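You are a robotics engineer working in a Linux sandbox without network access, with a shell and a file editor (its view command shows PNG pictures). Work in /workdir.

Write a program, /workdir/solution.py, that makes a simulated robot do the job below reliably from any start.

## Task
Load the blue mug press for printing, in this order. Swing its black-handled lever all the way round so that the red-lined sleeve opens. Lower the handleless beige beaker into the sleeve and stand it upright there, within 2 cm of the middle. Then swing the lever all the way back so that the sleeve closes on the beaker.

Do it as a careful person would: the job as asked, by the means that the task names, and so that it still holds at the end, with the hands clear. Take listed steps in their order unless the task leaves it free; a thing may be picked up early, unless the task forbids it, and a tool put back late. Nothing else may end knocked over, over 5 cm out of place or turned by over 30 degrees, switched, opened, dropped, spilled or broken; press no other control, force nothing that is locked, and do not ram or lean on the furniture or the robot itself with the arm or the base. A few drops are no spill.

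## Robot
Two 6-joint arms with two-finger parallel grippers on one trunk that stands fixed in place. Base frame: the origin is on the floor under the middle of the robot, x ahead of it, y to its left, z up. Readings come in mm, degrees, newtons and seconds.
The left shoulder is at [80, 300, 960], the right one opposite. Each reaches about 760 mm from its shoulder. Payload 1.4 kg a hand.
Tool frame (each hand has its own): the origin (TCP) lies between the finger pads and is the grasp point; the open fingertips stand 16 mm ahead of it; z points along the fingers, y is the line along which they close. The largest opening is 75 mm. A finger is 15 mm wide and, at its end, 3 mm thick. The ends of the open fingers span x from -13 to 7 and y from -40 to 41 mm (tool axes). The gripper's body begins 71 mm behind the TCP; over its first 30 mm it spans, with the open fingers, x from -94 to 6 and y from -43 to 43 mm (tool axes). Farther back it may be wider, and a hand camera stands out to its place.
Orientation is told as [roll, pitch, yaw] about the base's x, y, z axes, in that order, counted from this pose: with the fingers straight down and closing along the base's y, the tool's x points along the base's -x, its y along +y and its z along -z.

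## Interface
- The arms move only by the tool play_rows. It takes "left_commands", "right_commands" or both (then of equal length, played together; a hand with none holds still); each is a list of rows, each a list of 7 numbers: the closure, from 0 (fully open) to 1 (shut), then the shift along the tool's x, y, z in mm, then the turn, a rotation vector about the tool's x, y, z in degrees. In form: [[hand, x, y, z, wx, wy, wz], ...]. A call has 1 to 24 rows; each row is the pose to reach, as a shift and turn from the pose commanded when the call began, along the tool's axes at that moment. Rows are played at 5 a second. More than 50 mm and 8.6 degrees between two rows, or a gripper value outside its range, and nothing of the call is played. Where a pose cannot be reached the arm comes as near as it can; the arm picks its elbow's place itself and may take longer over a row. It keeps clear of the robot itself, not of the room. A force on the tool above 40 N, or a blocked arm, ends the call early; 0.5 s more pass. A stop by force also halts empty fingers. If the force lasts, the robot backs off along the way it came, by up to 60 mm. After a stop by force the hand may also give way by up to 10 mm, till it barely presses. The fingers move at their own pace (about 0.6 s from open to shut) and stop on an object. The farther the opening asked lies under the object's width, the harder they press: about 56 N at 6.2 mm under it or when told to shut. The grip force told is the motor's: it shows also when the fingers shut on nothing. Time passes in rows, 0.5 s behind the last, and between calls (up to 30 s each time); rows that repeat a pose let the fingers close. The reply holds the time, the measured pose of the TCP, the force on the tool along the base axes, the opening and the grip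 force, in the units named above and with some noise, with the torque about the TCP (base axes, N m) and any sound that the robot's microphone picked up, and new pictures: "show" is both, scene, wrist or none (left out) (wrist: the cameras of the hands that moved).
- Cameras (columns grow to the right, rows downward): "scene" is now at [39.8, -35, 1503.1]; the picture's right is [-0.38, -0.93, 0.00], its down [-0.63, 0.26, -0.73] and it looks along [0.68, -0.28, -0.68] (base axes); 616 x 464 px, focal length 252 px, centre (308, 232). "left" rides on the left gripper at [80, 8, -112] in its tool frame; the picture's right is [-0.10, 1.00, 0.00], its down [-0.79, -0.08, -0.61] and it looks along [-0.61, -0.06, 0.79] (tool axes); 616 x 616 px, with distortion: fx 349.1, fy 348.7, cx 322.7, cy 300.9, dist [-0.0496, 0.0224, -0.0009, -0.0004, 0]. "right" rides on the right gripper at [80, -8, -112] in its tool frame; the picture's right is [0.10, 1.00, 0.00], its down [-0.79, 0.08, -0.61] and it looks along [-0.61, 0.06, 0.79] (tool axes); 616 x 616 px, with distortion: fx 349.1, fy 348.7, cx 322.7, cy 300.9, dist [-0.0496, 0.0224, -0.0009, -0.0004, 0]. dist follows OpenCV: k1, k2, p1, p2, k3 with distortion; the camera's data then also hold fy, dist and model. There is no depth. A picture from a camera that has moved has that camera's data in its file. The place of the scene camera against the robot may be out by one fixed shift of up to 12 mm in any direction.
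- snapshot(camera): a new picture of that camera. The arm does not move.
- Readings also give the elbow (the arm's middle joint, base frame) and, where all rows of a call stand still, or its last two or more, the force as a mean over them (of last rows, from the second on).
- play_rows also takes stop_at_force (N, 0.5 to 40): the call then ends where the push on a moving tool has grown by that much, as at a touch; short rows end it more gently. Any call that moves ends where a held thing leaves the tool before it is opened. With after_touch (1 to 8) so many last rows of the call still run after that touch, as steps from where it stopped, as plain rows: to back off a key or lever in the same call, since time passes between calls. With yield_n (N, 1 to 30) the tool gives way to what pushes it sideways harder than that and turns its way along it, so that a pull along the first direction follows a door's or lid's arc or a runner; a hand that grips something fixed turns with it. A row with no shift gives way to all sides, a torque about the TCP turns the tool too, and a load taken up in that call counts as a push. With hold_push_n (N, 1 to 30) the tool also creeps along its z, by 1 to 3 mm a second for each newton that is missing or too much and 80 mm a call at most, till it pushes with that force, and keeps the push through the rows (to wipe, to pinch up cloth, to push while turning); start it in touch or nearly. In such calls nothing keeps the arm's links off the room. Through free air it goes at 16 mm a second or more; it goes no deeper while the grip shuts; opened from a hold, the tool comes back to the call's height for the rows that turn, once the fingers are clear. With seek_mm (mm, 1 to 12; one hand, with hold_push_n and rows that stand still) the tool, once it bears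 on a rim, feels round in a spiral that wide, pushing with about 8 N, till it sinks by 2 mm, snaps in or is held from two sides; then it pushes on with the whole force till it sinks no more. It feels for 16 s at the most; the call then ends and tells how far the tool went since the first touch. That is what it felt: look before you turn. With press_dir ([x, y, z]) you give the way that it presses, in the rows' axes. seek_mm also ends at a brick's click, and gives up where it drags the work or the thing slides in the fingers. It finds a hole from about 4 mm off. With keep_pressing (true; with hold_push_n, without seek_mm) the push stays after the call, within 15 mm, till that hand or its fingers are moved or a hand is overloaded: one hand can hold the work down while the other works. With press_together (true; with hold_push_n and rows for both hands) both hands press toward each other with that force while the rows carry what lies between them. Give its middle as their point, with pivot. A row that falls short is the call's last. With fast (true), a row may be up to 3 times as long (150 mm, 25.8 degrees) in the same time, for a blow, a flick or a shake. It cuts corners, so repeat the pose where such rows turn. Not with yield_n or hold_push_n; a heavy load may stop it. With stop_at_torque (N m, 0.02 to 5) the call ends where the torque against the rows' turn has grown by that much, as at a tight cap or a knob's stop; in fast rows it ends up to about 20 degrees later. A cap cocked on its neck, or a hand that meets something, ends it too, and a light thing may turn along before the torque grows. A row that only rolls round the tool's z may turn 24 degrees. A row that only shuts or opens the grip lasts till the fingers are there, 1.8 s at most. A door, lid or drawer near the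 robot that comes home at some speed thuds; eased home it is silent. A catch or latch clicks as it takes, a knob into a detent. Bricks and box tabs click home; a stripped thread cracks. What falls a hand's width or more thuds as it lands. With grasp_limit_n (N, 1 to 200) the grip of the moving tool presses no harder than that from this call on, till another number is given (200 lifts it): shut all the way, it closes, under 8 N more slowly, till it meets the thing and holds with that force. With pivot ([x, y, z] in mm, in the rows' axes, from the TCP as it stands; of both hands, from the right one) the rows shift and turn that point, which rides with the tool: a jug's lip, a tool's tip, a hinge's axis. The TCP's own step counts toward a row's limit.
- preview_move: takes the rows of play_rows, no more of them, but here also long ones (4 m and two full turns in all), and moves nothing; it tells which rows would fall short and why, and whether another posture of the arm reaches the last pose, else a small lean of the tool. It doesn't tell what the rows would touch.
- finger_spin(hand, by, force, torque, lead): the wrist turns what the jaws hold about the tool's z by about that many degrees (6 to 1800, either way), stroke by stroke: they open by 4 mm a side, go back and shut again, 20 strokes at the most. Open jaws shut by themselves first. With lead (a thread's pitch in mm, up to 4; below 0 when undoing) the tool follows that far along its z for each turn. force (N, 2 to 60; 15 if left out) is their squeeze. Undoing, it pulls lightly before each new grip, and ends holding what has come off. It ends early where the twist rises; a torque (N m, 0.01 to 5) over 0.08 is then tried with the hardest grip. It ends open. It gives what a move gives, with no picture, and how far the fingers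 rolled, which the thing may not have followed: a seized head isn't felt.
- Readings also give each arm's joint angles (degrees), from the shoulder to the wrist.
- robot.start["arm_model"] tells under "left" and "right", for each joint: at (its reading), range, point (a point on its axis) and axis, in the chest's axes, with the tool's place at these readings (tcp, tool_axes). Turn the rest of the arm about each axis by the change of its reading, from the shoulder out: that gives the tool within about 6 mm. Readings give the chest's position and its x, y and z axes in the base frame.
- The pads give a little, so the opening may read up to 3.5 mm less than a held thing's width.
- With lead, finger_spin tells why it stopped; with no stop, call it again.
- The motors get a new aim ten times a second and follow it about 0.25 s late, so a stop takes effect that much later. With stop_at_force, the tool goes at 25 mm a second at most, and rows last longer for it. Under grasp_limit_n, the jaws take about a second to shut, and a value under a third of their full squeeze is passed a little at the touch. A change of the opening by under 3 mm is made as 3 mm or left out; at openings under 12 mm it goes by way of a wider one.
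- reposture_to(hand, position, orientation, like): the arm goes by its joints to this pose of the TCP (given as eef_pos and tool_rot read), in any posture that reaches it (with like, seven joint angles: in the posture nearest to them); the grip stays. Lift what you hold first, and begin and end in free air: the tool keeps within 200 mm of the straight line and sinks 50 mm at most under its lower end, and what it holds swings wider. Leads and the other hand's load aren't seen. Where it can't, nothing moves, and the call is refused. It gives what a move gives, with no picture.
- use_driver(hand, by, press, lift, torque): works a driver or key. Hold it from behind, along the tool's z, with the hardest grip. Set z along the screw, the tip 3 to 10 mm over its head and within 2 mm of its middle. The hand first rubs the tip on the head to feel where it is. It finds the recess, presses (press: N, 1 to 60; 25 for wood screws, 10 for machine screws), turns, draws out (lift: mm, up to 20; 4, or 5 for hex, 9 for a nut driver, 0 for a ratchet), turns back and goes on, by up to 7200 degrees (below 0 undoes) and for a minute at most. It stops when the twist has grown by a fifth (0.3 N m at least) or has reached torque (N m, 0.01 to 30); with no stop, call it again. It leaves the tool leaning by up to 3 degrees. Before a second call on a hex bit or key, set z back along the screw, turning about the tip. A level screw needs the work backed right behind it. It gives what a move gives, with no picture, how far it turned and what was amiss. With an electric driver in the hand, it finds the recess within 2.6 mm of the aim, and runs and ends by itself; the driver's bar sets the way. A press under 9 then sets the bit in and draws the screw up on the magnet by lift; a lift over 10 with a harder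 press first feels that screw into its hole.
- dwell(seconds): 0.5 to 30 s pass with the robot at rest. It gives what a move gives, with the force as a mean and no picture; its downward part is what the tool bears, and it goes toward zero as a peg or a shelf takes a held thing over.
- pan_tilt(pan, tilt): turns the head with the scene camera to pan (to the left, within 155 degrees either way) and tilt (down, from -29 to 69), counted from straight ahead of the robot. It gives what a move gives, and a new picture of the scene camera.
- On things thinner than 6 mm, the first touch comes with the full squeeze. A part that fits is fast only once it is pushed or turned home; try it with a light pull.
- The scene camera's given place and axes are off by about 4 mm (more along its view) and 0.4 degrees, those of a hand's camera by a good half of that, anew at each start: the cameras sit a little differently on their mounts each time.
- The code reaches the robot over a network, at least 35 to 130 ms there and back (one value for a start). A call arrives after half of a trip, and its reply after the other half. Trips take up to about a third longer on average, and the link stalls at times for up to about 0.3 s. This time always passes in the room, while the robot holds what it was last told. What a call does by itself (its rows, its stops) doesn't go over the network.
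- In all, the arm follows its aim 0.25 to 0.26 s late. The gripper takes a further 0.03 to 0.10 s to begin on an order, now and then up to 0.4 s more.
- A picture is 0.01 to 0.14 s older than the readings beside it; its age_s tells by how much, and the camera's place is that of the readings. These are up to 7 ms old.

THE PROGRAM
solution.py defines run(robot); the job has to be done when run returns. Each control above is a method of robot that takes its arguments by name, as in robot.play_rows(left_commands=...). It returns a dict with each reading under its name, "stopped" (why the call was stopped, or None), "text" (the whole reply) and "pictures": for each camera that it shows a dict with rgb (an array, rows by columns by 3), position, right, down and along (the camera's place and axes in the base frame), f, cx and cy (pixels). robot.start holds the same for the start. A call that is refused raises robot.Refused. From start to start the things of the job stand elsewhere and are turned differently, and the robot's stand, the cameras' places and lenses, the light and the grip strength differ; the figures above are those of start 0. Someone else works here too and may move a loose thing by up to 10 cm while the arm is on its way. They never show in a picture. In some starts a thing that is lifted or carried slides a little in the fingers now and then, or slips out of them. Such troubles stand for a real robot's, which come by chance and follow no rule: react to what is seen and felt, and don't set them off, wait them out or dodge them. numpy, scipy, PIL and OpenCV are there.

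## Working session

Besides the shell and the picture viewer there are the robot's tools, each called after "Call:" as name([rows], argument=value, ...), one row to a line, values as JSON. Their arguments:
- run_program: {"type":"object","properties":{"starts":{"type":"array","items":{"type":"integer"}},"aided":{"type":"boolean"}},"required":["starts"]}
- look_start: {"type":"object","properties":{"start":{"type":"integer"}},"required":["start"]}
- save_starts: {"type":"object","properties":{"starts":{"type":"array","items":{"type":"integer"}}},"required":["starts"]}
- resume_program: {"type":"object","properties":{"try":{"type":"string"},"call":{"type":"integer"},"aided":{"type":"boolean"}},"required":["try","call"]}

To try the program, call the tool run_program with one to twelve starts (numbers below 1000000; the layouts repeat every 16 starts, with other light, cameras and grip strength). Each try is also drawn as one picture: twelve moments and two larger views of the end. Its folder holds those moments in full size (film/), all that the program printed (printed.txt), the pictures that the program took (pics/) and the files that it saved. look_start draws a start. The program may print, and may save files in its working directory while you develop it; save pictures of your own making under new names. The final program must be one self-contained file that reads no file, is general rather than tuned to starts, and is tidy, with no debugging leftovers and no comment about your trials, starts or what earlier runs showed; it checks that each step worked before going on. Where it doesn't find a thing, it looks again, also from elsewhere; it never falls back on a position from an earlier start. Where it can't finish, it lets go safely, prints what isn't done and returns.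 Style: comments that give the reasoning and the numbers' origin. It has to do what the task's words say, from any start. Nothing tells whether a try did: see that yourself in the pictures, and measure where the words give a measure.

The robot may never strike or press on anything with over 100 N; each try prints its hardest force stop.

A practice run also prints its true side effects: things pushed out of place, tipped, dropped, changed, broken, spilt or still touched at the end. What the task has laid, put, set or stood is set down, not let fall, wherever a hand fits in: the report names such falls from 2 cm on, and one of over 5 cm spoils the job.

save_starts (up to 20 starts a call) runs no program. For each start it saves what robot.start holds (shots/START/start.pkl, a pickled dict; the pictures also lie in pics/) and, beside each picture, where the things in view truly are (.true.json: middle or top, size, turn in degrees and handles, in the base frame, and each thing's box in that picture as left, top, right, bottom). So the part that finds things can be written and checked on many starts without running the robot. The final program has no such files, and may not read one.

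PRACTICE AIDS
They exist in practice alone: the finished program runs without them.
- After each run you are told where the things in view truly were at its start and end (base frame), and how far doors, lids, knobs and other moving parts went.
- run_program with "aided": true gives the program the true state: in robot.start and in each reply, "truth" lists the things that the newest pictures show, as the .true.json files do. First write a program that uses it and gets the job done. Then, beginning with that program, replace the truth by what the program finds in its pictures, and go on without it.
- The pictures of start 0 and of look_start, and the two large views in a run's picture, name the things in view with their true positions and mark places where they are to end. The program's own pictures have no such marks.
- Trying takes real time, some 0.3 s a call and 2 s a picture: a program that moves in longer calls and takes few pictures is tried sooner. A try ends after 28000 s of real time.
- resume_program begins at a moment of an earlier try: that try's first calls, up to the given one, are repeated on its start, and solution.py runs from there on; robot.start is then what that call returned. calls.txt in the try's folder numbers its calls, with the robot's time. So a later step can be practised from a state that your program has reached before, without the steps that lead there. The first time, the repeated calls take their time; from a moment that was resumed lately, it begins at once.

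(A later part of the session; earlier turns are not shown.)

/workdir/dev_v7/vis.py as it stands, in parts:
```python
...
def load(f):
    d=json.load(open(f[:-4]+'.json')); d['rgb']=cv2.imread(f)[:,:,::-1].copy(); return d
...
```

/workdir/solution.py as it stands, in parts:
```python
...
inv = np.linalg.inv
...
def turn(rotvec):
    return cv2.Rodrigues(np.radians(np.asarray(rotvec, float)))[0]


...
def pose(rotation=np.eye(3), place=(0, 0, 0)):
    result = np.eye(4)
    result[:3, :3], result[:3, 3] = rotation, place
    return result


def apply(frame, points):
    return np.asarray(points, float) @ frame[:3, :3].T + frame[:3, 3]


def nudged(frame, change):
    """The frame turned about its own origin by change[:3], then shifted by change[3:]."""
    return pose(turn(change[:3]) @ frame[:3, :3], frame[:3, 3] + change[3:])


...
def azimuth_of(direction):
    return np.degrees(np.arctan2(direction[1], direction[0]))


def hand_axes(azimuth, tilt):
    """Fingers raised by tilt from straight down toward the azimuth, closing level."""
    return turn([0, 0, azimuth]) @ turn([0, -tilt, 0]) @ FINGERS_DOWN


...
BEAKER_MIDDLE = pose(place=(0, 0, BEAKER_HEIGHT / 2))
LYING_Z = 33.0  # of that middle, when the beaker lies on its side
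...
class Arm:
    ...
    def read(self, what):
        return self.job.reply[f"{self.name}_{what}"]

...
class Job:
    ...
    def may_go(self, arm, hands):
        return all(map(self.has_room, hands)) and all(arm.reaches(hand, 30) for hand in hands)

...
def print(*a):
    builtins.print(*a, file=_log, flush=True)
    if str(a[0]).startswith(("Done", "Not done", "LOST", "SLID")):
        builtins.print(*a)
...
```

Call:
run_program(starts=[626,630,631,632,633,634], aided=true)

```text
start 626: the program ran to its end; ended at 212 s after 112 calls; force stops 0; side effects: none; picture: runs/039_start626/film.png
truly, at the start (base frame, mm): mug press clamp middle [528.0, 58.0, 974.0], turned to 58.0 degrees (shut 0.0, open 58.0); bisque beaker middle [462.0, -243.0, 933.0], turned 117.0 degrees; mug press cradle top [598.0, 50.0, 904.0], turned -90.0 degrees; hardboard place mat middle [513.0, 330.0, 886.0], turned -87.0 degrees; hardboard place mat middle [513.0, 330.0, 882.0], turned -90.0 degrees; transfer card middle [678.0, 330.0, 883.0], turned -93.0 degrees; transfer card middle [678.0, 330.0, 881.0], turned -90.0 degrees; screen bench fourth unit top drawer middle [617.0, 457.0, 741.0], slid to 0.0 (shut 0.0, open 380.0); mug press jaw middle [573.0, 54.0, 949.0], turned to -0.0 degrees (shut 0.0, open 14.0); heat press power switch middle [631.0, 530.0, 1015.0], turned to -24.0 degrees (shut -24.0, open 24.0); mug with transfer middle [668.0, -197.0, 927.0], turned -90.0 degrees; mug press middle [633.0, 50.0, 960.0], turned -90.0 degrees; screen bench fourth unit second drawer middle [617.0, 457.0, 595.0], slid to 0.0 (shut 0.0, open 380.0)
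truly, at the end (base frame, mm): mug press clamp middle [528.0, 58.0, 974.0], turned to 57.9 degrees (shut 0.0, open 58.0); bisque beaker middle [604.0, 54.0, 959.0], turned 130.0 degrees; hardboard place mat middle [513.0, 330.0, 886.0], turned -87.0 degrees; hardboard place mat middle [513.0, 330.0, 882.0], turned -90.0 degrees; heat press power switch middle [631.0, 530.0, 1015.0], turned to -24.0 degrees (shut -24.0, open 24.0); heat press heat dial middle [599.0, 515.0, 922.0], turned to 0.0 degrees (shut 0.0, open 180.0); transfer card middle [678.0, 330.0, 883.0], turned -93.0 degrees; transfer card middle [678.0, 330.0, 881.0], turned -90.0 degrees; mug press jaw middle [570.0, 55.0, 949.0], turned to 2.8 degrees (shut 0.0, open 14.0); mug with transfer middle [668.0, -197.0, 927.0], turned -90.0 degrees
truly, parts that move: mug press clamp turns from 0 (shut) to 58 (open) degrees: 58 at the start, -0 to 58 on the way, 57.9 at the end; screen bench fourth unit top drawer slides from 0 (shut) to 380 (open) mm: 0 at the start, 0 to 0 on the way, 0 at the end; mug press jaw turns from 0 (shut) to 14 (open) degrees: -0 at the start, -0 to 3 on the way, 2.8 at the end; heat press power switch turns from -24 (shut) to 24 (open) degrees: -24 at the start, -24 to -24 on the way, -24 at the end; screen bench fourth unit second drawer slides from 0 (shut) to 380 (open) mm: 0 at the start, 0 to 0 on the way, 0 at the end; heat press heat dial turns from 0 (shut) to 180 (open) degrees: 0 at the start, 0 to 0 on the way, 0 at the end; mug press power switch turns from -24 (shut) to 24 (open) degrees: -24 at the start, -24 to -24 on the way, -24 at the end
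LOST forced toward 123
Done: the beaker stands in the closed sleeve, 8 mm from its middle.

start 630: the program ran to its end; ended at 341 s after 166 calls; force stops 0; side effects: none; picture: runs/039_start630/film.png
truly, at the start (base frame, mm): mug press clamp middle [528.0, 58.0, 974.0], turned to 58.0 degrees (shut 0.0, open 58.0); bisque beaker middle [548.0, -207.0, 933.0], turned 11.0 degrees; mug press cradle top [598.0, 50.0, 904.0], turned -90.0 degrees; hardboard place mat middle [513.0, 330.0, 886.0], turned -87.0 degrees; hardboard place mat middle [513.0, 330.0, 882.0], turned -90.0 degrees; transfer card middle [678.0, 330.0, 883.0], turned -93.0 degrees; transfer card middle [678.0, 330.0, 881.0], turned -90.0 degrees; mug with transfer middle [668.0, -197.0, 927.0], turned -90.0 degrees; screen bench fourth unit top drawer middle [617.0, 457.0, 741.0], slid to 0.0 (shut 0.0, open 380.0); mug press jaw middle [573.0, 54.0, 949.0], turned to -0.0 degrees (shut 0.0, open 14.0); heat press power switch middle [631.0, 530.0, 1015.0], turned to -24.0 degrees (shut -24.0, open 24.0); mug press middle [633.0, 50.0, 960.0], turned -90.0 degrees; screen bench fourth unit second drawer middle [617.0, 457.0, 595.0], slid to 0.0 (shut 0.0, open 380.0)
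truly, at the end (base frame, mm): mug press clamp middle [528.0, 58.0, 974.0], turned to 57.9 degrees (shut 0.0, open 58.0); bisque beaker middle [606.0, 52.0, 958.0], turned -67.0 degrees; hardboard place mat middle [513.0, 330.0, 886.0], turned -87.0 degrees; hardboard place mat middle [513.0, 330.0, 882.0], turned -90.0 degrees; heat press power switch middle [631.0, 530.0, 1015.0], turned to -24.0 degrees (shut -24.0, open 24.0); heat press heat dial middle [599.0, 515.0, 922.0], turned to 0.0 degrees (shut 0.0, open 180.0); transfer card middle [678.0, 330.0, 883.0], turned -93.0 degrees; transfer card middle [678.0, 330.0, 881.0], turned -90.0 degrees; mug press jaw middle [570.0, 54.0, 949.0], turned to 2.3 degrees (shut 0.0, open 14.0); mug with transfer middle [668.0, -197.0, 927.0], turned -90.0 degrees
truly, parts that move: mug press clamp turns from 0 (shut) to 58 (open) degrees: 58 at the start, -0 to 58 on the way, 57.9 at the end; screen bench fourth unit top drawer slides from 0 (shut) to 380 (open) mm: 0 at the start, 0 to 0 on the way, 0 at the end; mug press jaw turns from 0 (shut) to 14 (open) degrees: -0 at the start, -0 to 2.4 on the way, 2.3 at the end; heat press power switch turns from -24 (shut) to 24 (open) degrees: -24 at the start, -24 to -24 on the way, -24 at the end; screen bench fourth unit second drawer slides from 0 (shut) to 380 (open) mm: 0 at the start, 0 to 0 on the way, 0 at the end; heat press heat dial turns from 0 (shut) to 180 (open) degrees: 0 at the start, 0 to 0 on the way, 0 at the end; mug press power switch turns from -24 (shut) to 24 (open) degrees: -24 at the start, -24 to -24 on the way, -24 at the end
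LOST forced toward 126
SLID: RIGHTING ('right', [0.59, 0.45, -0.67], (52, -33.0)) az 129.0 [-144. -200.   35.]
SLID: RIGHTING ('left', [0.9, 0.06, -0.44], (52, -33.0)) az 95.0 [-146. -226.   35.]
Done: the beaker stands in the closed sleeve, 9 mm from its middle.

start 631: the program ran to its end; ended at 316 s after 163 calls; force stops 0; side effects: none; picture: runs/039_start631/film.png
truly, at the start (base frame, mm): mug press clamp middle [578.0, 158.0, 974.0], turned to 58.0 degrees (shut 0.0, open 58.0); bisque beaker middle [572.0, -141.0, 933.0], turned -2.0 degrees; mug press cradle top [648.0, 150.0, 904.0], turned -90.0 degrees; hardboard place mat middle [563.0, 430.0, 886.0], turned -87.0 degrees; hardboard place mat middle [563.0, 430.0, 882.0], turned -90.0 degrees; mug press jaw middle [623.0, 154.0, 949.0], turned to -0.0 degrees (shut 0.0, open 14.0); transfer card middle [728.0, 430.0, 883.0], turned -93.0 degrees; transfer card middle [728.0, 430.0, 881.0], turned -90.0 degrees; mug press middle [683.0, 150.0, 960.0], turned -90.0 degrees; mug with transfer middle [718.0, -97.0, 927.0], turned -90.0 degrees; screen bench fourth unit top drawer middle [667.0, 557.0, 741.0], slid to 0.0 (shut 0.0, open 380.0)
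truly, at the end (base frame, mm): mug press clamp middle [578.0, 158.0, 974.0], turned to 57.9 degrees (shut 0.0, open 58.0); bisque beaker middle [656.0, 151.0, 958.0], turned 121.0 degrees; hardboard place mat middle [563.0, 430.0, 886.0], turned -87.0 degrees; hardboard place mat middle [563.0, 430.0, 882.0], turned -90.0 degrees; mug press jaw middle [620.0, 154.0, 949.0], turned to 2.4 degrees (shut 0.0, open 14.0)
truly, parts that move: mug press clamp turns from 0 (shut) to 58 (open) degrees: 58 at the start, 0 to 58 on the way, 57.9 at the end; mug press jaw turns from 0 (shut) to 14 (open) degrees: -0 at the start, -0 to 2.6 on the way, 2.4 at the end; screen bench fourth unit top drawer slides from 0 (shut) to 380 (open) mm: 0 at the start, 0 to 0 on the way, 0 at the end; mug press power switch turns from -24 (shut) to 24 (open) degrees: -24 at the start, -24 to -24 on the way, -24 at the end; heat press heat dial turns from 0 (shut) to 180 (open) degrees: 0 at the start, 0 to 0 on the way, 0 at the end; heat press power switch turns from -24 (shut) to 24 (open) degrees: -24 at the start, -24 to -24 on the way, -24 at the end
LOST forced toward 192
SLID: RIGHTING ('left', [-0.08, -0.95, -0.31], (52, 33.0)) az 175.0 [-112. -232.   32.]
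Done: the beaker stands in the closed sleeve, 8 mm from its middle.

start 632: the program ran to its end; ended at 214 s after 109 calls; force stops 0; side effects: none; picture: runs/039_start632/film.png
truly, at the start (base frame, mm): mug press clamp middle [528.0, -42.0, 974.0], turned to 58.0 degrees (shut 0.0, open 58.0); bisque beaker middle [511.0, -326.0, 933.0], turned 55.0 degrees; mug press cradle top [598.0, -50.0, 904.0], turned -90.0 degrees; hardboard place mat middle [513.0, 230.0, 886.0], turned -87.0 degrees; hardboard place mat middle [513.0, 230.0, 882.0], turned -90.0 degrees; heat press heat dial middle [599.0, 415.0, 922.0], turned to 0.0 degrees (shut 0.0, open 180.0); screen bench fourth unit top drawer middle [617.0, 357.0, 741.0], slid to 0.0 (shut 0.0, open 380.0); transfer card middle [678.0, 230.0, 883.0], turned -93.0 degrees; transfer card middle [678.0, 230.0, 881.0], turned -90.0 degrees; mug with transfer middle [668.0, -297.0, 927.0], turned -90.0 degrees; screen bench fourth unit second drawer middle [617.0, 357.0, 595.0], slid to 0.0 (shut 0.0, open 380.0); mug press jaw middle [573.0, -46.0, 949.0], turned to -0.0 degrees (shut 0.0, open 14.0); heat press middle [698.0, 575.0, 947.0], turned -90.0 degrees
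truly, at the end (base frame, mm): mug press clamp middle [528.0, -42.0, 974.0], turned to 57.9 degrees (shut 0.0, open 58.0); bisque beaker middle [605.0, -47.0, 958.0], turned 68.0 degrees; mug press cradle top [598.0, -50.0, 904.0], turned -90.0 degrees; hardboard place mat middle [513.0, 230.0, 886.0], turned -87.0 degrees; hardboard place mat middle [513.0, 230.0, 882.0], turned -90.0 degrees; heat press power switch middle [631.0, 430.0, 1015.0], turned to -24.0 degrees (shut -24.0, open 24.0); heat press heat dial middle [599.0, 415.0, 922.0], turned to 0.0 degrees (shut 0.0, open 180.0); mug with transfer middle [668.0, -297.0, 927.0], turned -90.0 degrees; mug press jaw middle [570.0, -45.0, 949.0], turned to 3.0 degrees (shut 0.0, open 14.0); transfer card middle [678.0, 230.0, 883.0], turned -93.0 degrees; transfer card middle [678.0, 230.0, 881.0], turned -90.0 degrees; heat press hot plate middle [683.0, 620.0, 1117.0], slid to -0.0 (shut 0.0, open 14.0); heat press middle [698.0, 575.0, 947.0], turned -90.0 degrees
truly, parts that move: mug press clamp turns from 0 (shut) to 58 (open) degrees: 58 at the start, -0 to 58 on the way, 57.9 at the end; heat press heat dial turns from 0 (shut) to 180 (open) degrees: 0 at the start, 0 to 0 on the way, 0 at the end; screen bench fourth unit top drawer slides from 0 (shut) to 380 (open) mm: 0 at the start, 0 to 0 on the way, 0 at the end; screen bench fourth unit second drawer slides from 0 (shut) to 380 (open) mm: 0 at the start, 0 to 0 on the way, 0 at the end; mug press jaw turns from 0 (shut) to 14 (open) degrees: -0 at the start, -0 to 3.1 on the way, 3 at the end; heat press hot plate slides from 0 (shut) to 14 (open) mm: -0 at the start, -0 to -0 on the way, -0 at the end; mug press power switch turns from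 -24 (shut) to 24 (open) degrees: -24 at the start, -24 to -24 on the way, -24 at the end; heat press power switch turns from -24 (shut) to 24 (open) degrees: -24 at the start, -24 to -24 on the way, -24 at the end
LOST forced toward 226
Done: the beaker stands in the closed sleeve, 8 mm from its middle.

start 633: the program ran to its end; ended at 279 s after 141 calls; force stops 0; side effects: none; picture: runs/039_start633/film.png
truly, at the start (base frame, mm): mug press clamp middle [528.0, 8.0, 974.0], turned to 58.0 degrees (shut 0.0, open 58.0); bisque beaker middle [500.0, -188.0, 933.0], turned 48.0 degrees; hardboard place mat middle [513.0, 280.0, 886.0], turned -87.0 degrees; hardboard place mat middle [513.0, 280.0, 882.0], turned -90.0 degrees; heat press heat dial middle [599.0, 465.0, 922.0], turned to 0.0 degrees (shut 0.0, open 180.0); transfer card middle [678.0, 280.0, 883.0], turned -93.0 degrees; transfer card middle [678.0, 280.0, 881.0], turned -90.0 degrees; mug with transfer middle [668.0, -247.0, 927.0], turned -90.0 degrees; screen bench fourth unit top drawer middle [617.0, 407.0, 741.0], slid to 0.0 (shut 0.0, open 380.0); heat press power switch middle [631.0, 480.0, 1015.0], turned to -24.0 degrees (shut -24.0, open 24.0); mug press jaw middle [573.0, 4.0, 949.0], turned to -0.0 degrees (shut 0.0, open 14.0); screen bench fourth unit second drawer middle [617.0, 407.0, 595.0], slid to 0.0 (shut 0.0, open 380.0); mug press middle [633.0, 0.0, 960.0], turned -90.0 degrees; heat press middle [698.0, 625.0, 947.0], turned -90.0 degrees; screen bench fifth unit door middle [449.0, -162.0, 466.0], turned to 0.0 degrees (shut 0.0, open 95.0)
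truly, at the end (base frame, mm): mug press clamp middle [528.0, 8.0, 974.0], turned to 57.9 degrees (shut 0.0, open 58.0); bisque beaker middle [604.0, 4.0, 959.0], turned 11.0 degrees; mug press cradle top [598.0, 0.0, 904.0], turned -90.0 degrees; hardboard place mat middle [513.0, 280.0, 886.0], turned -87.0 degrees; hardboard place mat middle [513.0, 280.0, 882.0], turned -90.0 degrees; heat press power switch middle [631.0, 480.0, 1015.0], turned to -24.0 degrees (shut -24.0, open 24.0); heat press heat dial middle [599.0, 465.0, 922.0], turned to 0.0 degrees (shut 0.0, open 180.0); mug with transfer middle [668.0, -247.0, 927.0], turned -90.0 degrees; transfer card middle [678.0, 280.0, 883.0], turned -93.0 degrees; transfer card middle [678.0, 280.0, 881.0], turned -90.0 degrees
truly, parts that move: mug press clamp turns from 0 (shut) to 58 (open) degrees: 58 at the start, -0 to 58 on the way, 57.9 at the end; heat press heat dial turns from 0 (shut) to 180 (open) degrees: 0 at the start, 0 to 0 on the way, 0 at the end; screen bench fourth unit top drawer slides from 0 (shut) to 380 (open) mm: 0 at the start, 0 to 0 on the way, 0 at the end; heat press power switch turns from -24 (shut) to 24 (open) degrees: -24 at the start, -24 to -24 on the way, -24 at the end; mug press jaw turns from 0 (shut) to 14 (open) degrees: -0 at the start, -0 to 2.8 on the way, 2.7 at the end; screen bench fourth unit second drawer slides from 0 (shut) to 380 (open) mm: 0 at the start, 0 to 0 on the way, 0 at the end; screen bench fifth unit door turns from 0 (shut) to 95 (open) degrees: 0 at the start, 0 to 0 on the way, 0 at the end; mug press power switch turns from -24 (shut) to 24 (open) degrees: -24 at the start, -24 to -24 on the way, -24 at the end
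LOST forced toward 159
SLID: RIGHTING ('right', [0.36, 0.65, -0.67], (52, -33.0)) az 153.0 [-102. -189.   34.]
Done: the beaker stands in the closed sleeve, 9 mm from its middle.

start 634: the program ran to its end; ended at 242 s after 120 calls; force stops 0; side effects: none; picture: runs/039_start634/film.png
truly, at the start (base frame, mm): mug press clamp middle [528.0, 8.0, 974.0], turned to 58.0 degrees (shut 0.0, open 58.0); bisque beaker middle [468.0, -271.0, 933.0], turned 32.0 degrees; mug press cradle top [598.0, 0.0, 904.0], turned -90.0 degrees; hardboard place mat middle [513.0, 280.0, 886.0], turned -87.0 degrees; hardboard place mat middle [513.0, 280.0, 882.0], turned -90.0 degrees; heat press heat dial middle [599.0, 465.0, 922.0], turned to 0.0 degrees (shut 0.0, open 180.0); transfer card middle [678.0, 280.0, 883.0], turned -93.0 degrees; transfer card middle [678.0, 280.0, 881.0], turned -90.0 degrees; screen bench fourth unit top drawer middle [617.0, 407.0, 741.0], slid to 0.0 (shut 0.0, open 380.0); heat press power switch middle [631.0, 480.0, 1015.0], turned to -24.0 degrees (shut -24.0, open 24.0); mug press jaw middle [573.0, 4.0, 949.0], turned to -0.0 degrees (shut 0.0, open 14.0); mug with transfer middle [668.0, -247.0, 927.0], turned -90.0 degrees; screen bench fourth unit second drawer middle [617.0, 407.0, 595.0], slid to 0.0 (shut 0.0, open 380.0); mug press middle [633.0, 0.0, 960.0], turned -90.0 degrees; heat press middle [698.0, 625.0, 947.0], turned -90.0 degrees
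truly, at the end (base frame, mm): mug press clamp middle [528.0, 8.0, 974.0], turned to 57.9 degrees (shut 0.0, open 58.0); bisque beaker middle [605.0, 3.0, 958.0], turned 71.0 degrees; hardboard place mat middle [513.0, 280.0, 886.0], turned -87.0 degrees; hardboard place mat middle [513.0, 280.0, 882.0], turned -90.0 degrees; heat press power switch middle [631.0, 480.0, 1015.0], turned to -24.0 degrees (shut -24.0, open 24.0); heat press heat dial middle [599.0, 465.0, 922.0], turned to 0.0 degrees (shut 0.0, open 180.0); mug with transfer middle [668.0, -247.0, 927.0], turned -90.0 degrees; transfer card middle [678.0, 280.0, 883.0], turned -93.0 degrees; transfer card middle [678.0, 280.0, 881.0], turned -90.0 degrees
truly, parts that move: mug press clamp turns from 0 (shut) to 58 (open) degrees: 58 at the start, -0 to 58 on the way, 57.9 at the end; heat press heat dial turns from 0 (shut) to 180 (open) degrees: 0 at the start, 0 to 0 on the way, 0 at the end; screen bench fourth unit top drawer slides from 0 (shut) to 380 (open) mm: 0 at the start, 0 to 0 on the way, 0 at the end; heat press power switch turns from -24 (shut) to 24 (open) degrees: -24 at the start, -24 to -24 on the way, -24 at the end; mug press jaw turns from 0 (shut) to 14 (open) degrees: -0 at the start, -0 to 2.9 on the way, 2.7 at the end; screen bench fourth unit second drawer slides from 0 (shut) to 380 (open) mm: 0 at the start, 0 to 0 on the way, 0 at the end; mug press power switch turns from -24 (shut) to 24 (open) degrees: -24 at the start, -24 to -24 on the way, -24 at the end
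LOST forced toward 147
Done: the beaker stands in the closed sleeve, 8 mm from its middle.
```

```bash
cd /workdir; for s in 626 630 631 632 633 634; do echo == $s; grep -E "CANDS|beaker at|RIGHTING|PLAN|LOST|width|not seen|set down|stands" runs/039_start$s/log.txt | cut -c1-230; done
```

```text
== 626
beaker at [-134.7 -295.    -0.1] middle [ 454. -242.  944.] lean 0.0 az 128.0
PLAN right [ 1.  0. 24.] 62
   width 2.7
   width 3.0
LOST forced toward 123
   CANDS standing [(136, 170, 0.8, [-63.0, -236.0, 54.0], -134), (133, 170, 0.78, [-65.0, -237.0, 55.0], -163)]
   CANDS lying [(59, 81, 0.73, [49.0, -208.0, 19.0], -131), (54, 78, 0.69, [55.0, -219.0, 17.0], 153), (55, 81, 0.68, [54.0, -207.0, 16.0], -128)]
beaker at [ -62.9 -236.     1.5] middle [ 526. -183.  946.] lean 0.0 az -134.0
PLAN right [ 1.  0. 24.] 58
   width 2.7
   width 3.0
   set down True [ 5.7  4.4 27.3]
stands True
stands True
Done: the beaker stands in the closed sleeve, 8 mm from its middle.
== 630
beaker at [ -49.2 -259.4    0. ] middle [ 558. -202.  933.] lean 0.0 az 119.0
PLAN right [-100. -160.    0.] 48
   width 2.9
   width 3.2
LOST forced toward 126
   CANDS standing []
   CANDS lying [(92, 93, 0.99, [-144.0, -200.0, 35.0], 129), (92, 93, 0.99, [-144.0, -200.0, 35.0], 129), (95, 98, 0.97, [-144.0, -200.0, 34.0], 129)]
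beaker at [-110.7 -241.2   31.3] middle [ 463. -143.  914.] lean 87.0 az 129.0
SLID: RIGHTING ('right', [0.59, 0.45, -0.67], (52, -33.0)) az 129.0 [-144. -200.   35.]
   width 0.0
   beaker not seen 18 130
   CANDS standing []
   CANDS lying [(107, 107, 1.0, [-146.0, -226.0, 35.0], 95), (107, 108, 0.99, [-146.0, -226.0, 35.0], 95), (85, 97, 0.88, [-143.0, -226.0, 32.0], 90)]
beaker at [-141.1 -278.8   32.6] middle [ 462. -169.  914.] lean 88.0 az 95.0
SLID: RIGHTING ('left', [0.9, 0.06, -0.44], (52, -33.0)) az 95.0 [-146. -226.   35.]
   width 9.0
   width 11.2
   set down True [-106.5 -162.7    4.8]
   CANDS standing [(152, 170, 0.89, [-105.0, -168.0, 55.0], 171)]
   CANDS lying [(68, 84, 0.81, [4.0, -118.0, 12.0], 167), (67, 84, 0.8, [-1.0, -121.0, 16.0], 170), (54, 84, 0.64, [-8.0, -109.0, 16.0], -112)]
beaker at [-105.  -168.3    1.9] middle [ 502. -111.  934.] lean 0.0 az 171.0
PLAN left [ 1.  0. 24.] 54
   width 2.9
   width 5.0
   set down True [ 4.2  0.5 25.8]
stands True
stands True
Done: the beaker stands in the closed sleeve, 9 mm from its middle.
== 631
beaker at [ -76.4 -294.     1. ] middle [ 585. -141.  924.] lean 0.0 az 125.0
PLAN left [ 1.  0. 24.] 62
   width 2.7
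   width 4.3
LOST forced toward 192
   CANDS standing []
   CANDS lying []
   CANDS standing []
   CANDS lying [(93, 100, 0.93, [-112.0, -232.0, 32.0], 175), (91, 100, 0.91, [-113.0, -230.0, 33.0], 172), (90, 99, 0.91, [-114.0, -228.0, 36.0], 169)]
beaker at [ -59.2 -236.6   31.3] middle [549. -79. 902.] lean 90.0 az 175.0
SLID: RIGHTING ('left', [-0.08, -0.95, -0.31], (52, 33.0)) az 175.0 [-112. -232.   32.]
   width 7.8
   width 10.1
   set down True [-102.9 -155.5    0.2]
   CANDS standing [(102, 170, 0.6, [-101.0, -159.0, 54.0], -133)]
   CANDS lying []
beaker at [-101.2 -158.8    1. ] middle [560.  -6. 924.] lean 0.0 az -133.0
PLAN left [ 1.  0. 24.] 52
   width 10.1
   width 5.1
   width 8.6
   set down True [ 5.2 -0.2 25.2]
stands True
stands True
Done: the beaker stands in the closed sleeve, 8 mm from its middle.
== 632
beaker at [ -88.9 -279.     0.5] middle [ 508. -329.  930.] lean 0.0 az -177.0
PLAN right [ 1.  0. 24.] 48
   width 3.0
   width 3.0
LOST forced toward 226
   CANDS standing [(166, 170, 0.98, [-55.0, -190.0, 55.0], 157)]
   CANDS lying [(55, 73, 0.75, [78.0, -179.0, 15.0], 149), (50, 71, 0.7, [78.0, -166.0, 13.0], -130), (47, 71, 0.66, [77.0, -168.0, 17.0], -141)]
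beaker at [ -55.  -190.5    1.9] middle [ 541. -240.  931.] lean 0.0 az 157.0
PLAN right [ 1.  0. 24.] 50
   width 2.8
   width 3.1
   set down True [ 5.6  3.3 27.6]
stands True
stands True
Done: the beaker stands in the closed sleeve, 8 mm from its middle.
== 633
beaker at [ -98.3 -189.4    0.2] middle [ 505. -185.  936.] lean 0.0 az 147.0
PLAN right [ 1.  0. 24.] 56
   width 2.9
   width 3.4
LOST forced toward 159
   CANDS standing []
   CANDS lying [(96, 98, 0.98, [-102.0, -189.0, 34.0], 153), (95, 98, 0.97, [-101.0, -188.0, 33.0], 151), (93, 98, 0.95, [-101.0, -188.0, 32.0], 151)]
beaker at [ -55.  -213.4   29.8] middle [ 501. -185.  916.] lean 86.0 az 153.0
SLID: RIGHTING ('right', [0.36, 0.65, -0.67], (52, -33.0)) az 153.0 [-102. -189.   34.]
   width 8.2
   width 9.9
   set down True [ -82.6 -166.2    2.9]
   CANDS standing [(147, 170, 0.86, [-82.0, -166.0, 54.0], 152)]
   CANDS lying [(85, 143, 0.59, [-70.0, -158.0, 49.0], 27), (44, 79, 0.56, [29.0, -131.0, 16.0], 162)]
beaker at [ -81.8 -166.1    0.8] middle [ 521. -162.  936.] lean 0.0 az 152.0
PLAN right [ 1.  0. 24.] 54
   width 2.9
   width 3.1
   set down True [ 4.1  3.4 27. ]
stands True
stands True
Done: the beaker stands in the closed sleeve, 9 mm from its middle.
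== 634
beaker at [-129.7 -272.5    0.3] middle [ 461. -270.  938.] lean 0.0 az 143.0
PLAN right [ 1.  0. 24.] 54
   width 2.8
   width 3.9
LOST forced toward 147
   CANDS standing [(155, 170, 0.91, [-83.0, -246.0, 54.0], -159), (154, 170, 0.91, [-82.0, -245.0, 53.0], -33)]
   CANDS lying [(68, 87, 0.78, [29.0, -232.0, 16.0], -138), (61, 86, 0.71, [36.0, -245.0, 12.0], 142), (59, 86, 0.69, [29.0, -245.0, 17.0], 145)]
beaker at [ -82.8 -245.6    0.7] middle [ 508. -243.  938.] lean 0.0 az -159.0
PLAN right [ 1.  0. 24.] 56
   beaker not seen 15 110
   CANDS standing [(151, 170, 0.89, [-121.0, -157.0, 54.0], 165)]
   CANDS lying [(63, 90, 0.7, [-18.0, -116.0, 13.0], 165), (87, 144, 0.6, [-109.0, -148.0, 47.0], 35), (54, 90, 0.6, [-28.0, -105.0, 15.0], -114)]
beaker at [-120.9 -157.5    1. ] middle [ 470. -155.  938.] lean 0.0 az 165.0
PLAN right [ 1.  0. 24.] 56
   width 4.1
   width 3.0
   set down True [ 6.1  3.3 27.1]
stands True
stands True
Done: the beaker stands in the closed sleeve, 8 mm from its middle.
```

```bash
cd /workdir; awk '/RIGHTING/{c++} c==1' runs/039_start630/log.txt | cut -c1-210 | head -70; ls runs/039_start630/pics | tr '\n' ' '
```

```text
SLID: RIGHTING ('right', [0.59, 0.45, -0.67], (52, -33.0)) az 129.0 [-144. -200.   35.]
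   right t 122.1 n 21 at [-139.2  -59.4  220.3] lag [ 0.2 -0.1 -0.1 -0.7 -2.9  2.7] q [36.9 28.  48.7 60.1 92.6  4.7] F [-4.3, -3.8, -4.0] w 22.0 0.1  
   look right 97/112 err [-1.6  0.3  3.8  4.6  0.3 -2.7] new [-0.1  0.  -0.  -0.1  0.3 -0.1] sd [0.3 0.3 0.3 1.  1.3 1.1] True
   right t 127.1 n 21 at [-221.2 -137.6  182.3] lag [ 0.4  0.6 -0.3  2.   0.5 -2.3] q [ 57.3   2.7 106.1  37.5 138.9 -64. ] F [2.3, 3.2, 0.1] w 22.0 0.0  
   right t 129.7 n 10 at [-231.1 -133.2  113. ] lag [0.5 0.1 0.3 1.2 0.6 3.8] q [ 59.3   5.5 119.4  22.3 139.9 -62.4] F [0.5, 0.2, 1.6] w 27.7 0.0  
   look right 70/92 err [-2.9  2.3  3.1  9.7  0.5 -2.7] new [-0.3  0.3  0.1  1.2 -3.3 -1.5] sd [0.7 0.7 0.6 4.6 5.9 5.5] True
   beaker 114 126 foot [-110.9 -240.7   30.6] lean 86.5
      TRUE mug press clamp [510.0, 137.0, 974.0] None 0.0
      TRUE bisque beaker [456.0, -147.0, 912.0] 88 None
   right t 132.6 n 8 at [-184.  -127.2   68.4] lag [-0.3 -0.1 -0.  -3.  -1.6  1.6] q [ 53.8  16.4 118.3   7.9 137.7 -69. ] F [-2.6, -1.6, 1.5] w 27.7 0.0  
   look right 47/74 err [-2.8  2.2  3.6 10.   2.2 -2.9] new [-0.1 -0.   0.4  0.   0.9 -0.6] sd [0.5 0.4 0.5 2.1 2.7 2.2] True
   beaker 88 95 foot [-110.8 -240.9   31.3] lean 87.4
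      TRUE mug press clamp [510.0, 137.0, 974.0] None 0.0
      TRUE bisque beaker [456.0, -147.0, 912.0] 88 None
   right t 135.0 n 6 at [-172.2 -133.3   68.3] lag [ 0.1 -0.3 -0.2 -1.4  0.6  3.4] q [ 51.7  16.7 118.3   5.7 136.9 -70.8] F [-0.7, -0.1, 1.4] w 27.7 0.0  
   right t 136.8 n 6 at [-166.6 -139.8   66.4] lag [ 0.3 -0.3 -0.2 -0.8  1.1  3.3] q [ 50.4  16.7 119.    4.4 136.2 -72.1] F [-0.4, 2.2, 0.8] w 27.7 0.1  
   right t 137.8 n 2 at [-164.2 -142.8   65.7] lag [ 0.4 -0.5 -0.2 -0.4  1.7  3.5] q [ 49.9  16.7 119.5   3.3 136.2 -72.8] F [-0.4, 1.3, 0.8] w 27.7 0.2  
   look right 44/70 err [-2.9  2.7  3.6 10.1  2.8  0.5] new [-2.9  2.7  3.6 10.1  2.8  0.5] sd [ 3.8  1.8  2.6 12.3 14.  14.7] False
   beaker 104 114 foot [-111.8 -240.4   31.1] lean 87.3
      TRUE mug press clamp [510.0, 137.0, 974.0] None 0.0
      TRUE bisque beaker [456.0, -147.0, 912.0] 88 None
   right t 140.4 n 4 at [-164.  -143.2   67.2] lag [-0.  -0.7 -0.2 -0.2  1.3  5. ] q [ 49.9  16.7 119.4   3.3 136.6 -73.2] F [-0.9, 0.5, 1.0] w 0.0 42.9  
   width 0.0
   right t 142.0 n 4 at [-163.9 -143.1   67.2] lag [-0.  -0.8 -0.2 -0.1  1.4  5. ] q [ 49.9  16.7 119.4   3.3 136.6 -73.2] F [-0.2, 1.5, 1.2] w 28.1 0.0  
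   look right 50/75 err [-2.7  2.1  3.7 10.8  2.3 -2.6] new [-0.  -0.1  0.1  0.5 -0.2  0.2] sd [0.4 0.3 0.4 1.4 1.8 1.7] True
   beaker not seen 18 130
      TRUE mug press clamp [510.0, 137.0, 974.0] None 0.0
      TRUE bisque beaker [455.0, -173.0, 912.0] 88 None
   right t 144.2 n 4 at [-163.5 -143.4   67.3] lag [-0.  -0.8 -0.2 -0.1  1.3  4.9] q [ 49.9  16.7 119.4   3.3 136.6 -73.2] F [-0.8, 1.0, 0.7] w 22.0 0.0  
   right t 148.6 n 19 at [-215.  -118.7  166.4] lag [-0.5  0.8  0.2  1.4  0.8 -7.1] q [ 58.9   9.2 102.1  38.  140.8 -61.8] F [0.6, -0.5, -2.6] w 22.0 0.2  
   right t 154.1 n 24 at [-280.  -422.2  216.7] lag [-0.3  0.5  0.4  1.8 -0.5 -2.9] q [-16.3 -16.9  95.4  67.1  86.5  -5.7] F [0.2, 1.2, -1.1] w 22.0 0.1  
   right t 158.9 n 21 at [-140.4  -59.5  220.6] lag [ 0.1 -0.2  0.  -1.9 -3.   2.9] q [37.  27.6 49.3 59.8 92.9  4.7] F [-3.9, -3.6, -3.9] w 22.0 0.1  
   look right 98/112 err [-1.6  0.3  3.8  4.5  0.3 -2.7] new [-0.   0.  -0.  -0.2  0.2 -0.1] sd [0.2 0.2 0.2 0.9 1.1 0.9] True
   right t 162.3 n 13 at [-202.5 -235.7  234.6] lag [-0.1  0.   0.2  1.3  2.6 -1.7] q [20.2  1.6 76.2 65.7 93.6  5.3] F [3.8, 1.4, 3.0] w 22.0 0.0  
   look right 91/99 err [-0.4  0.6  4.3  3.1  2.3 -0.8] new [ 0.1  0.   0.  -0.2  0.1  0.2] sd [0.3 0.3 0.3 1.5 1.5 1.6] True
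   right t 166.0 n 14 at [-278.8 -422.9  220.4] lag [-0.2 -0.4  0.2  3.1 -1.4  0.7] q [-16.6 -17.   94.9  66.8  86.3  -5.6] F [2.8, 1.0, 2.5] w 22.0 0.0  
   CANDS standing []
   CANDS lying [(107, 107, 1.0, [-146.0, -226.0, 35.0], 95), (107, 108, 0.99, [-146.0, -226.0, 35.0], 95), (85, 97, 0.88, [-143.0, -226.0, 32.0], 90)]
beaker at [-141.1 -278.8   32.6] middle [ 462. -169.  914.] lean 88.0 az 95.0
      TRUE mug press clamp [510.0, 137.0, 974.0] None 0.0
      TRUE bisque beaker [455.0, -173.0, 912.0] 88 None
000_left.json 000_left.png 000_right.json 000_right.png 000_scene.json 000_scene.png 007_scene.json 007_scene.png 010_left.json 010_left.png 012_left.json 012_left.png 028_left.json 028_left.png 030_scene.json 030_scene.png 033_right.json 033_right.png 035_right.json 035_right.png 038_right.json 038_right.png 044_right.json 044_right.png 047_right.json 047_right.png 052_right.json 052_right.png 064_right.json 064_right.png 067_right.json 067_right.png 071_right.json 071_right.png 075_right.json 075_right.png 077_right.json 077_right.png 082_right.json 082_right.png 085_right.json 085_right.png 092_right.json 092_right.png 095_right.json 095_right.png 099_left.json 099_left.png 102_left.json 102_left.png 105_left.json 105_left.png 109_left.json 109_left.png 115_left.json 115_left.png 119_left.json 119_left.png 125_left.json 125_left.png 137_right.json 137_right.png 140_right.json 140_right.png 144_left.json 144_left.png 146_left.json 146_left.png 151_left.json 151_left.png 154_left.json 154_left.png 160_left.json 160_left.png 163_left.json 163_left.png 165_left.json 165_left.png 168_left.json 168_left.png 177_left.json 177_left.png 181_left.json 181_left.png 183_left.json 183_left.png 195_left.json 195_left.png 197_left.json 197_left.png 
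```

```bash
cd /workdir; cat > dev/swing_cov.py <<'EOF'
import sys,pickle,time,numpy as np
from multiprocessing import Pool
exec(open('/workdir/solution.py').read().split("# practice only")[0])
class R: start=pickle.load(open('/workdir/shots/554/start.pkl','rb'))
def swing(job,tilt,goal,room):
    azimuth = azimuth_of(job.beaker[:3, 2])
    grasp = pose(hand_axes(azimuth, tilt), apply(job.beaker, (0, 0, 4)))
    middle = job.beaker @ BEAKER_MIDDLE
    change = np.r_[0, 0, goal - azimuth, room - middle[:2, 3], 0]
    hands=[nudged(middle, share * change) @ inv(middle) @ grasp for share in np.linspace(0, 1, 4)]
    back=pose(place=(8,0,-45))
    return [hands[-1],hands[-1]@back,hands[0]@back]+hands[:-1]
def one(arg):
    cradle,centre,az=arg
    job=Job(R); job.press=pose(place=(*cradle,880)); job.lever=58
    job.beaker=pose(turn([0,0,az])@turn([0,88,0]),(*centre,LYING_Z))@inv(BEAKER_MIDDLE)
    for goal in (105,-95,97,-88,90,-80,83):
        for tilt in (30,15,42,3):
            for arm in job.arms:
                if job.may_go(arm,swing(job,tilt,goal,ROOM)): return f"{arm.name[0]}{tilt}>{goal}"
    return '---'
ROOM=np.array(eval(sys.argv[1]),float)
if __name__=='__main__':
    A=(-60,-30,0,30,45,60,75,90)
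    print(' '*25,' '.join(f'{a:>8}' for a in A))
    for cradle in ((598,-50),(598,0),(598,50),(648,150)):
        for centre in ((-47,-180),(-115,-235),(-140,-140),(-20,-250)):
            with Pool(2) as P: res=P.map(one,[(cradle,np.array(centre,float),az) for az in A])
            print(f'{str(cradle):>11} {str(centre):>13}',' '.join(f'{r:>8}' for r in res),flush=True)
EOF
time OMP_NUM_THREADS=1 python3 dev/swing_cov.py "(-115,-235)"
```

```text
                               -60      -30        0       30       45       60       75       90
 (598, -50)   (-47, -180)      ---  r15>-80  r15>-80  r15>-80  r15>-80  r15>-80   r30>83      ---
 (598, -50)  (-115, -235)   r3>105   r3>105   r3>105   r3>105   r3>105   r3>105   r3>105    r3>90
 (598, -50)  (-140, -140)  r15>-80   r3>-95      ---    r3>90    r3>90  r15>-80      ---      ---
 (598, -50)   (-20, -250)   r30>83  r15>-80  r15>-80  r15>-80  r15>-80   r30>83      ---      ---
   (598, 0)   (-47, -180)      ---   r15>90   r15>90   r15>90   r15>90   r15>90   r30>83      ---
   (598, 0)  (-115, -235)   r3>105   r3>105   r3>105   r3>105   r3>105   r3>105   r3>105   r15>90
   (598, 0)  (-140, -140)   r15>83   r3>-88   r42>83   r15>90   r15>90   r30>83      ---      ---
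   (598, 0)   (-20, -250)      ---   r15>90   r15>90   r15>90   r15>90   r30>83      ---      ---
  (598, 50)   (-47, -180)      ---   r15>97   r15>97   r15>97   r15>97   r15>97   r30>90      ---
  (598, 50)  (-115, -235)   r15>97   r15>97   r15>97   r15>97   r15>97   r15>97   r15>97   r30>90
  (598, 50)  (-140, -140)      ---   r30>90   r42>83   r30>90   r30>90   r30>83      ---      ---
  (598, 50)   (-20, -250)      ---   r15>97   r15>97   r15>97   r15>97   r30>90   r42>90      ---
 (648, 150)   (-47, -180)      ---      ---   r42>90   r42>90   r42>90   r42>90   r42>90      ---
 (648, 150)  (-115, -235)      ---   r42>90   r42>90   r42>90   r42>90   r42>90   r42>90   r42>90
 (648, 150)  (-140, -140)      ---      ---   r42>83   r42>90   r42>90   r30>83      ---      ---
 (648, 150)   (-20, -250)      ---   r42>90   r42>90   r42>90   r42>90   r42>90      ---      ---
real	0m38.729s
user	1m9.407s
sys	0m1.764s
```

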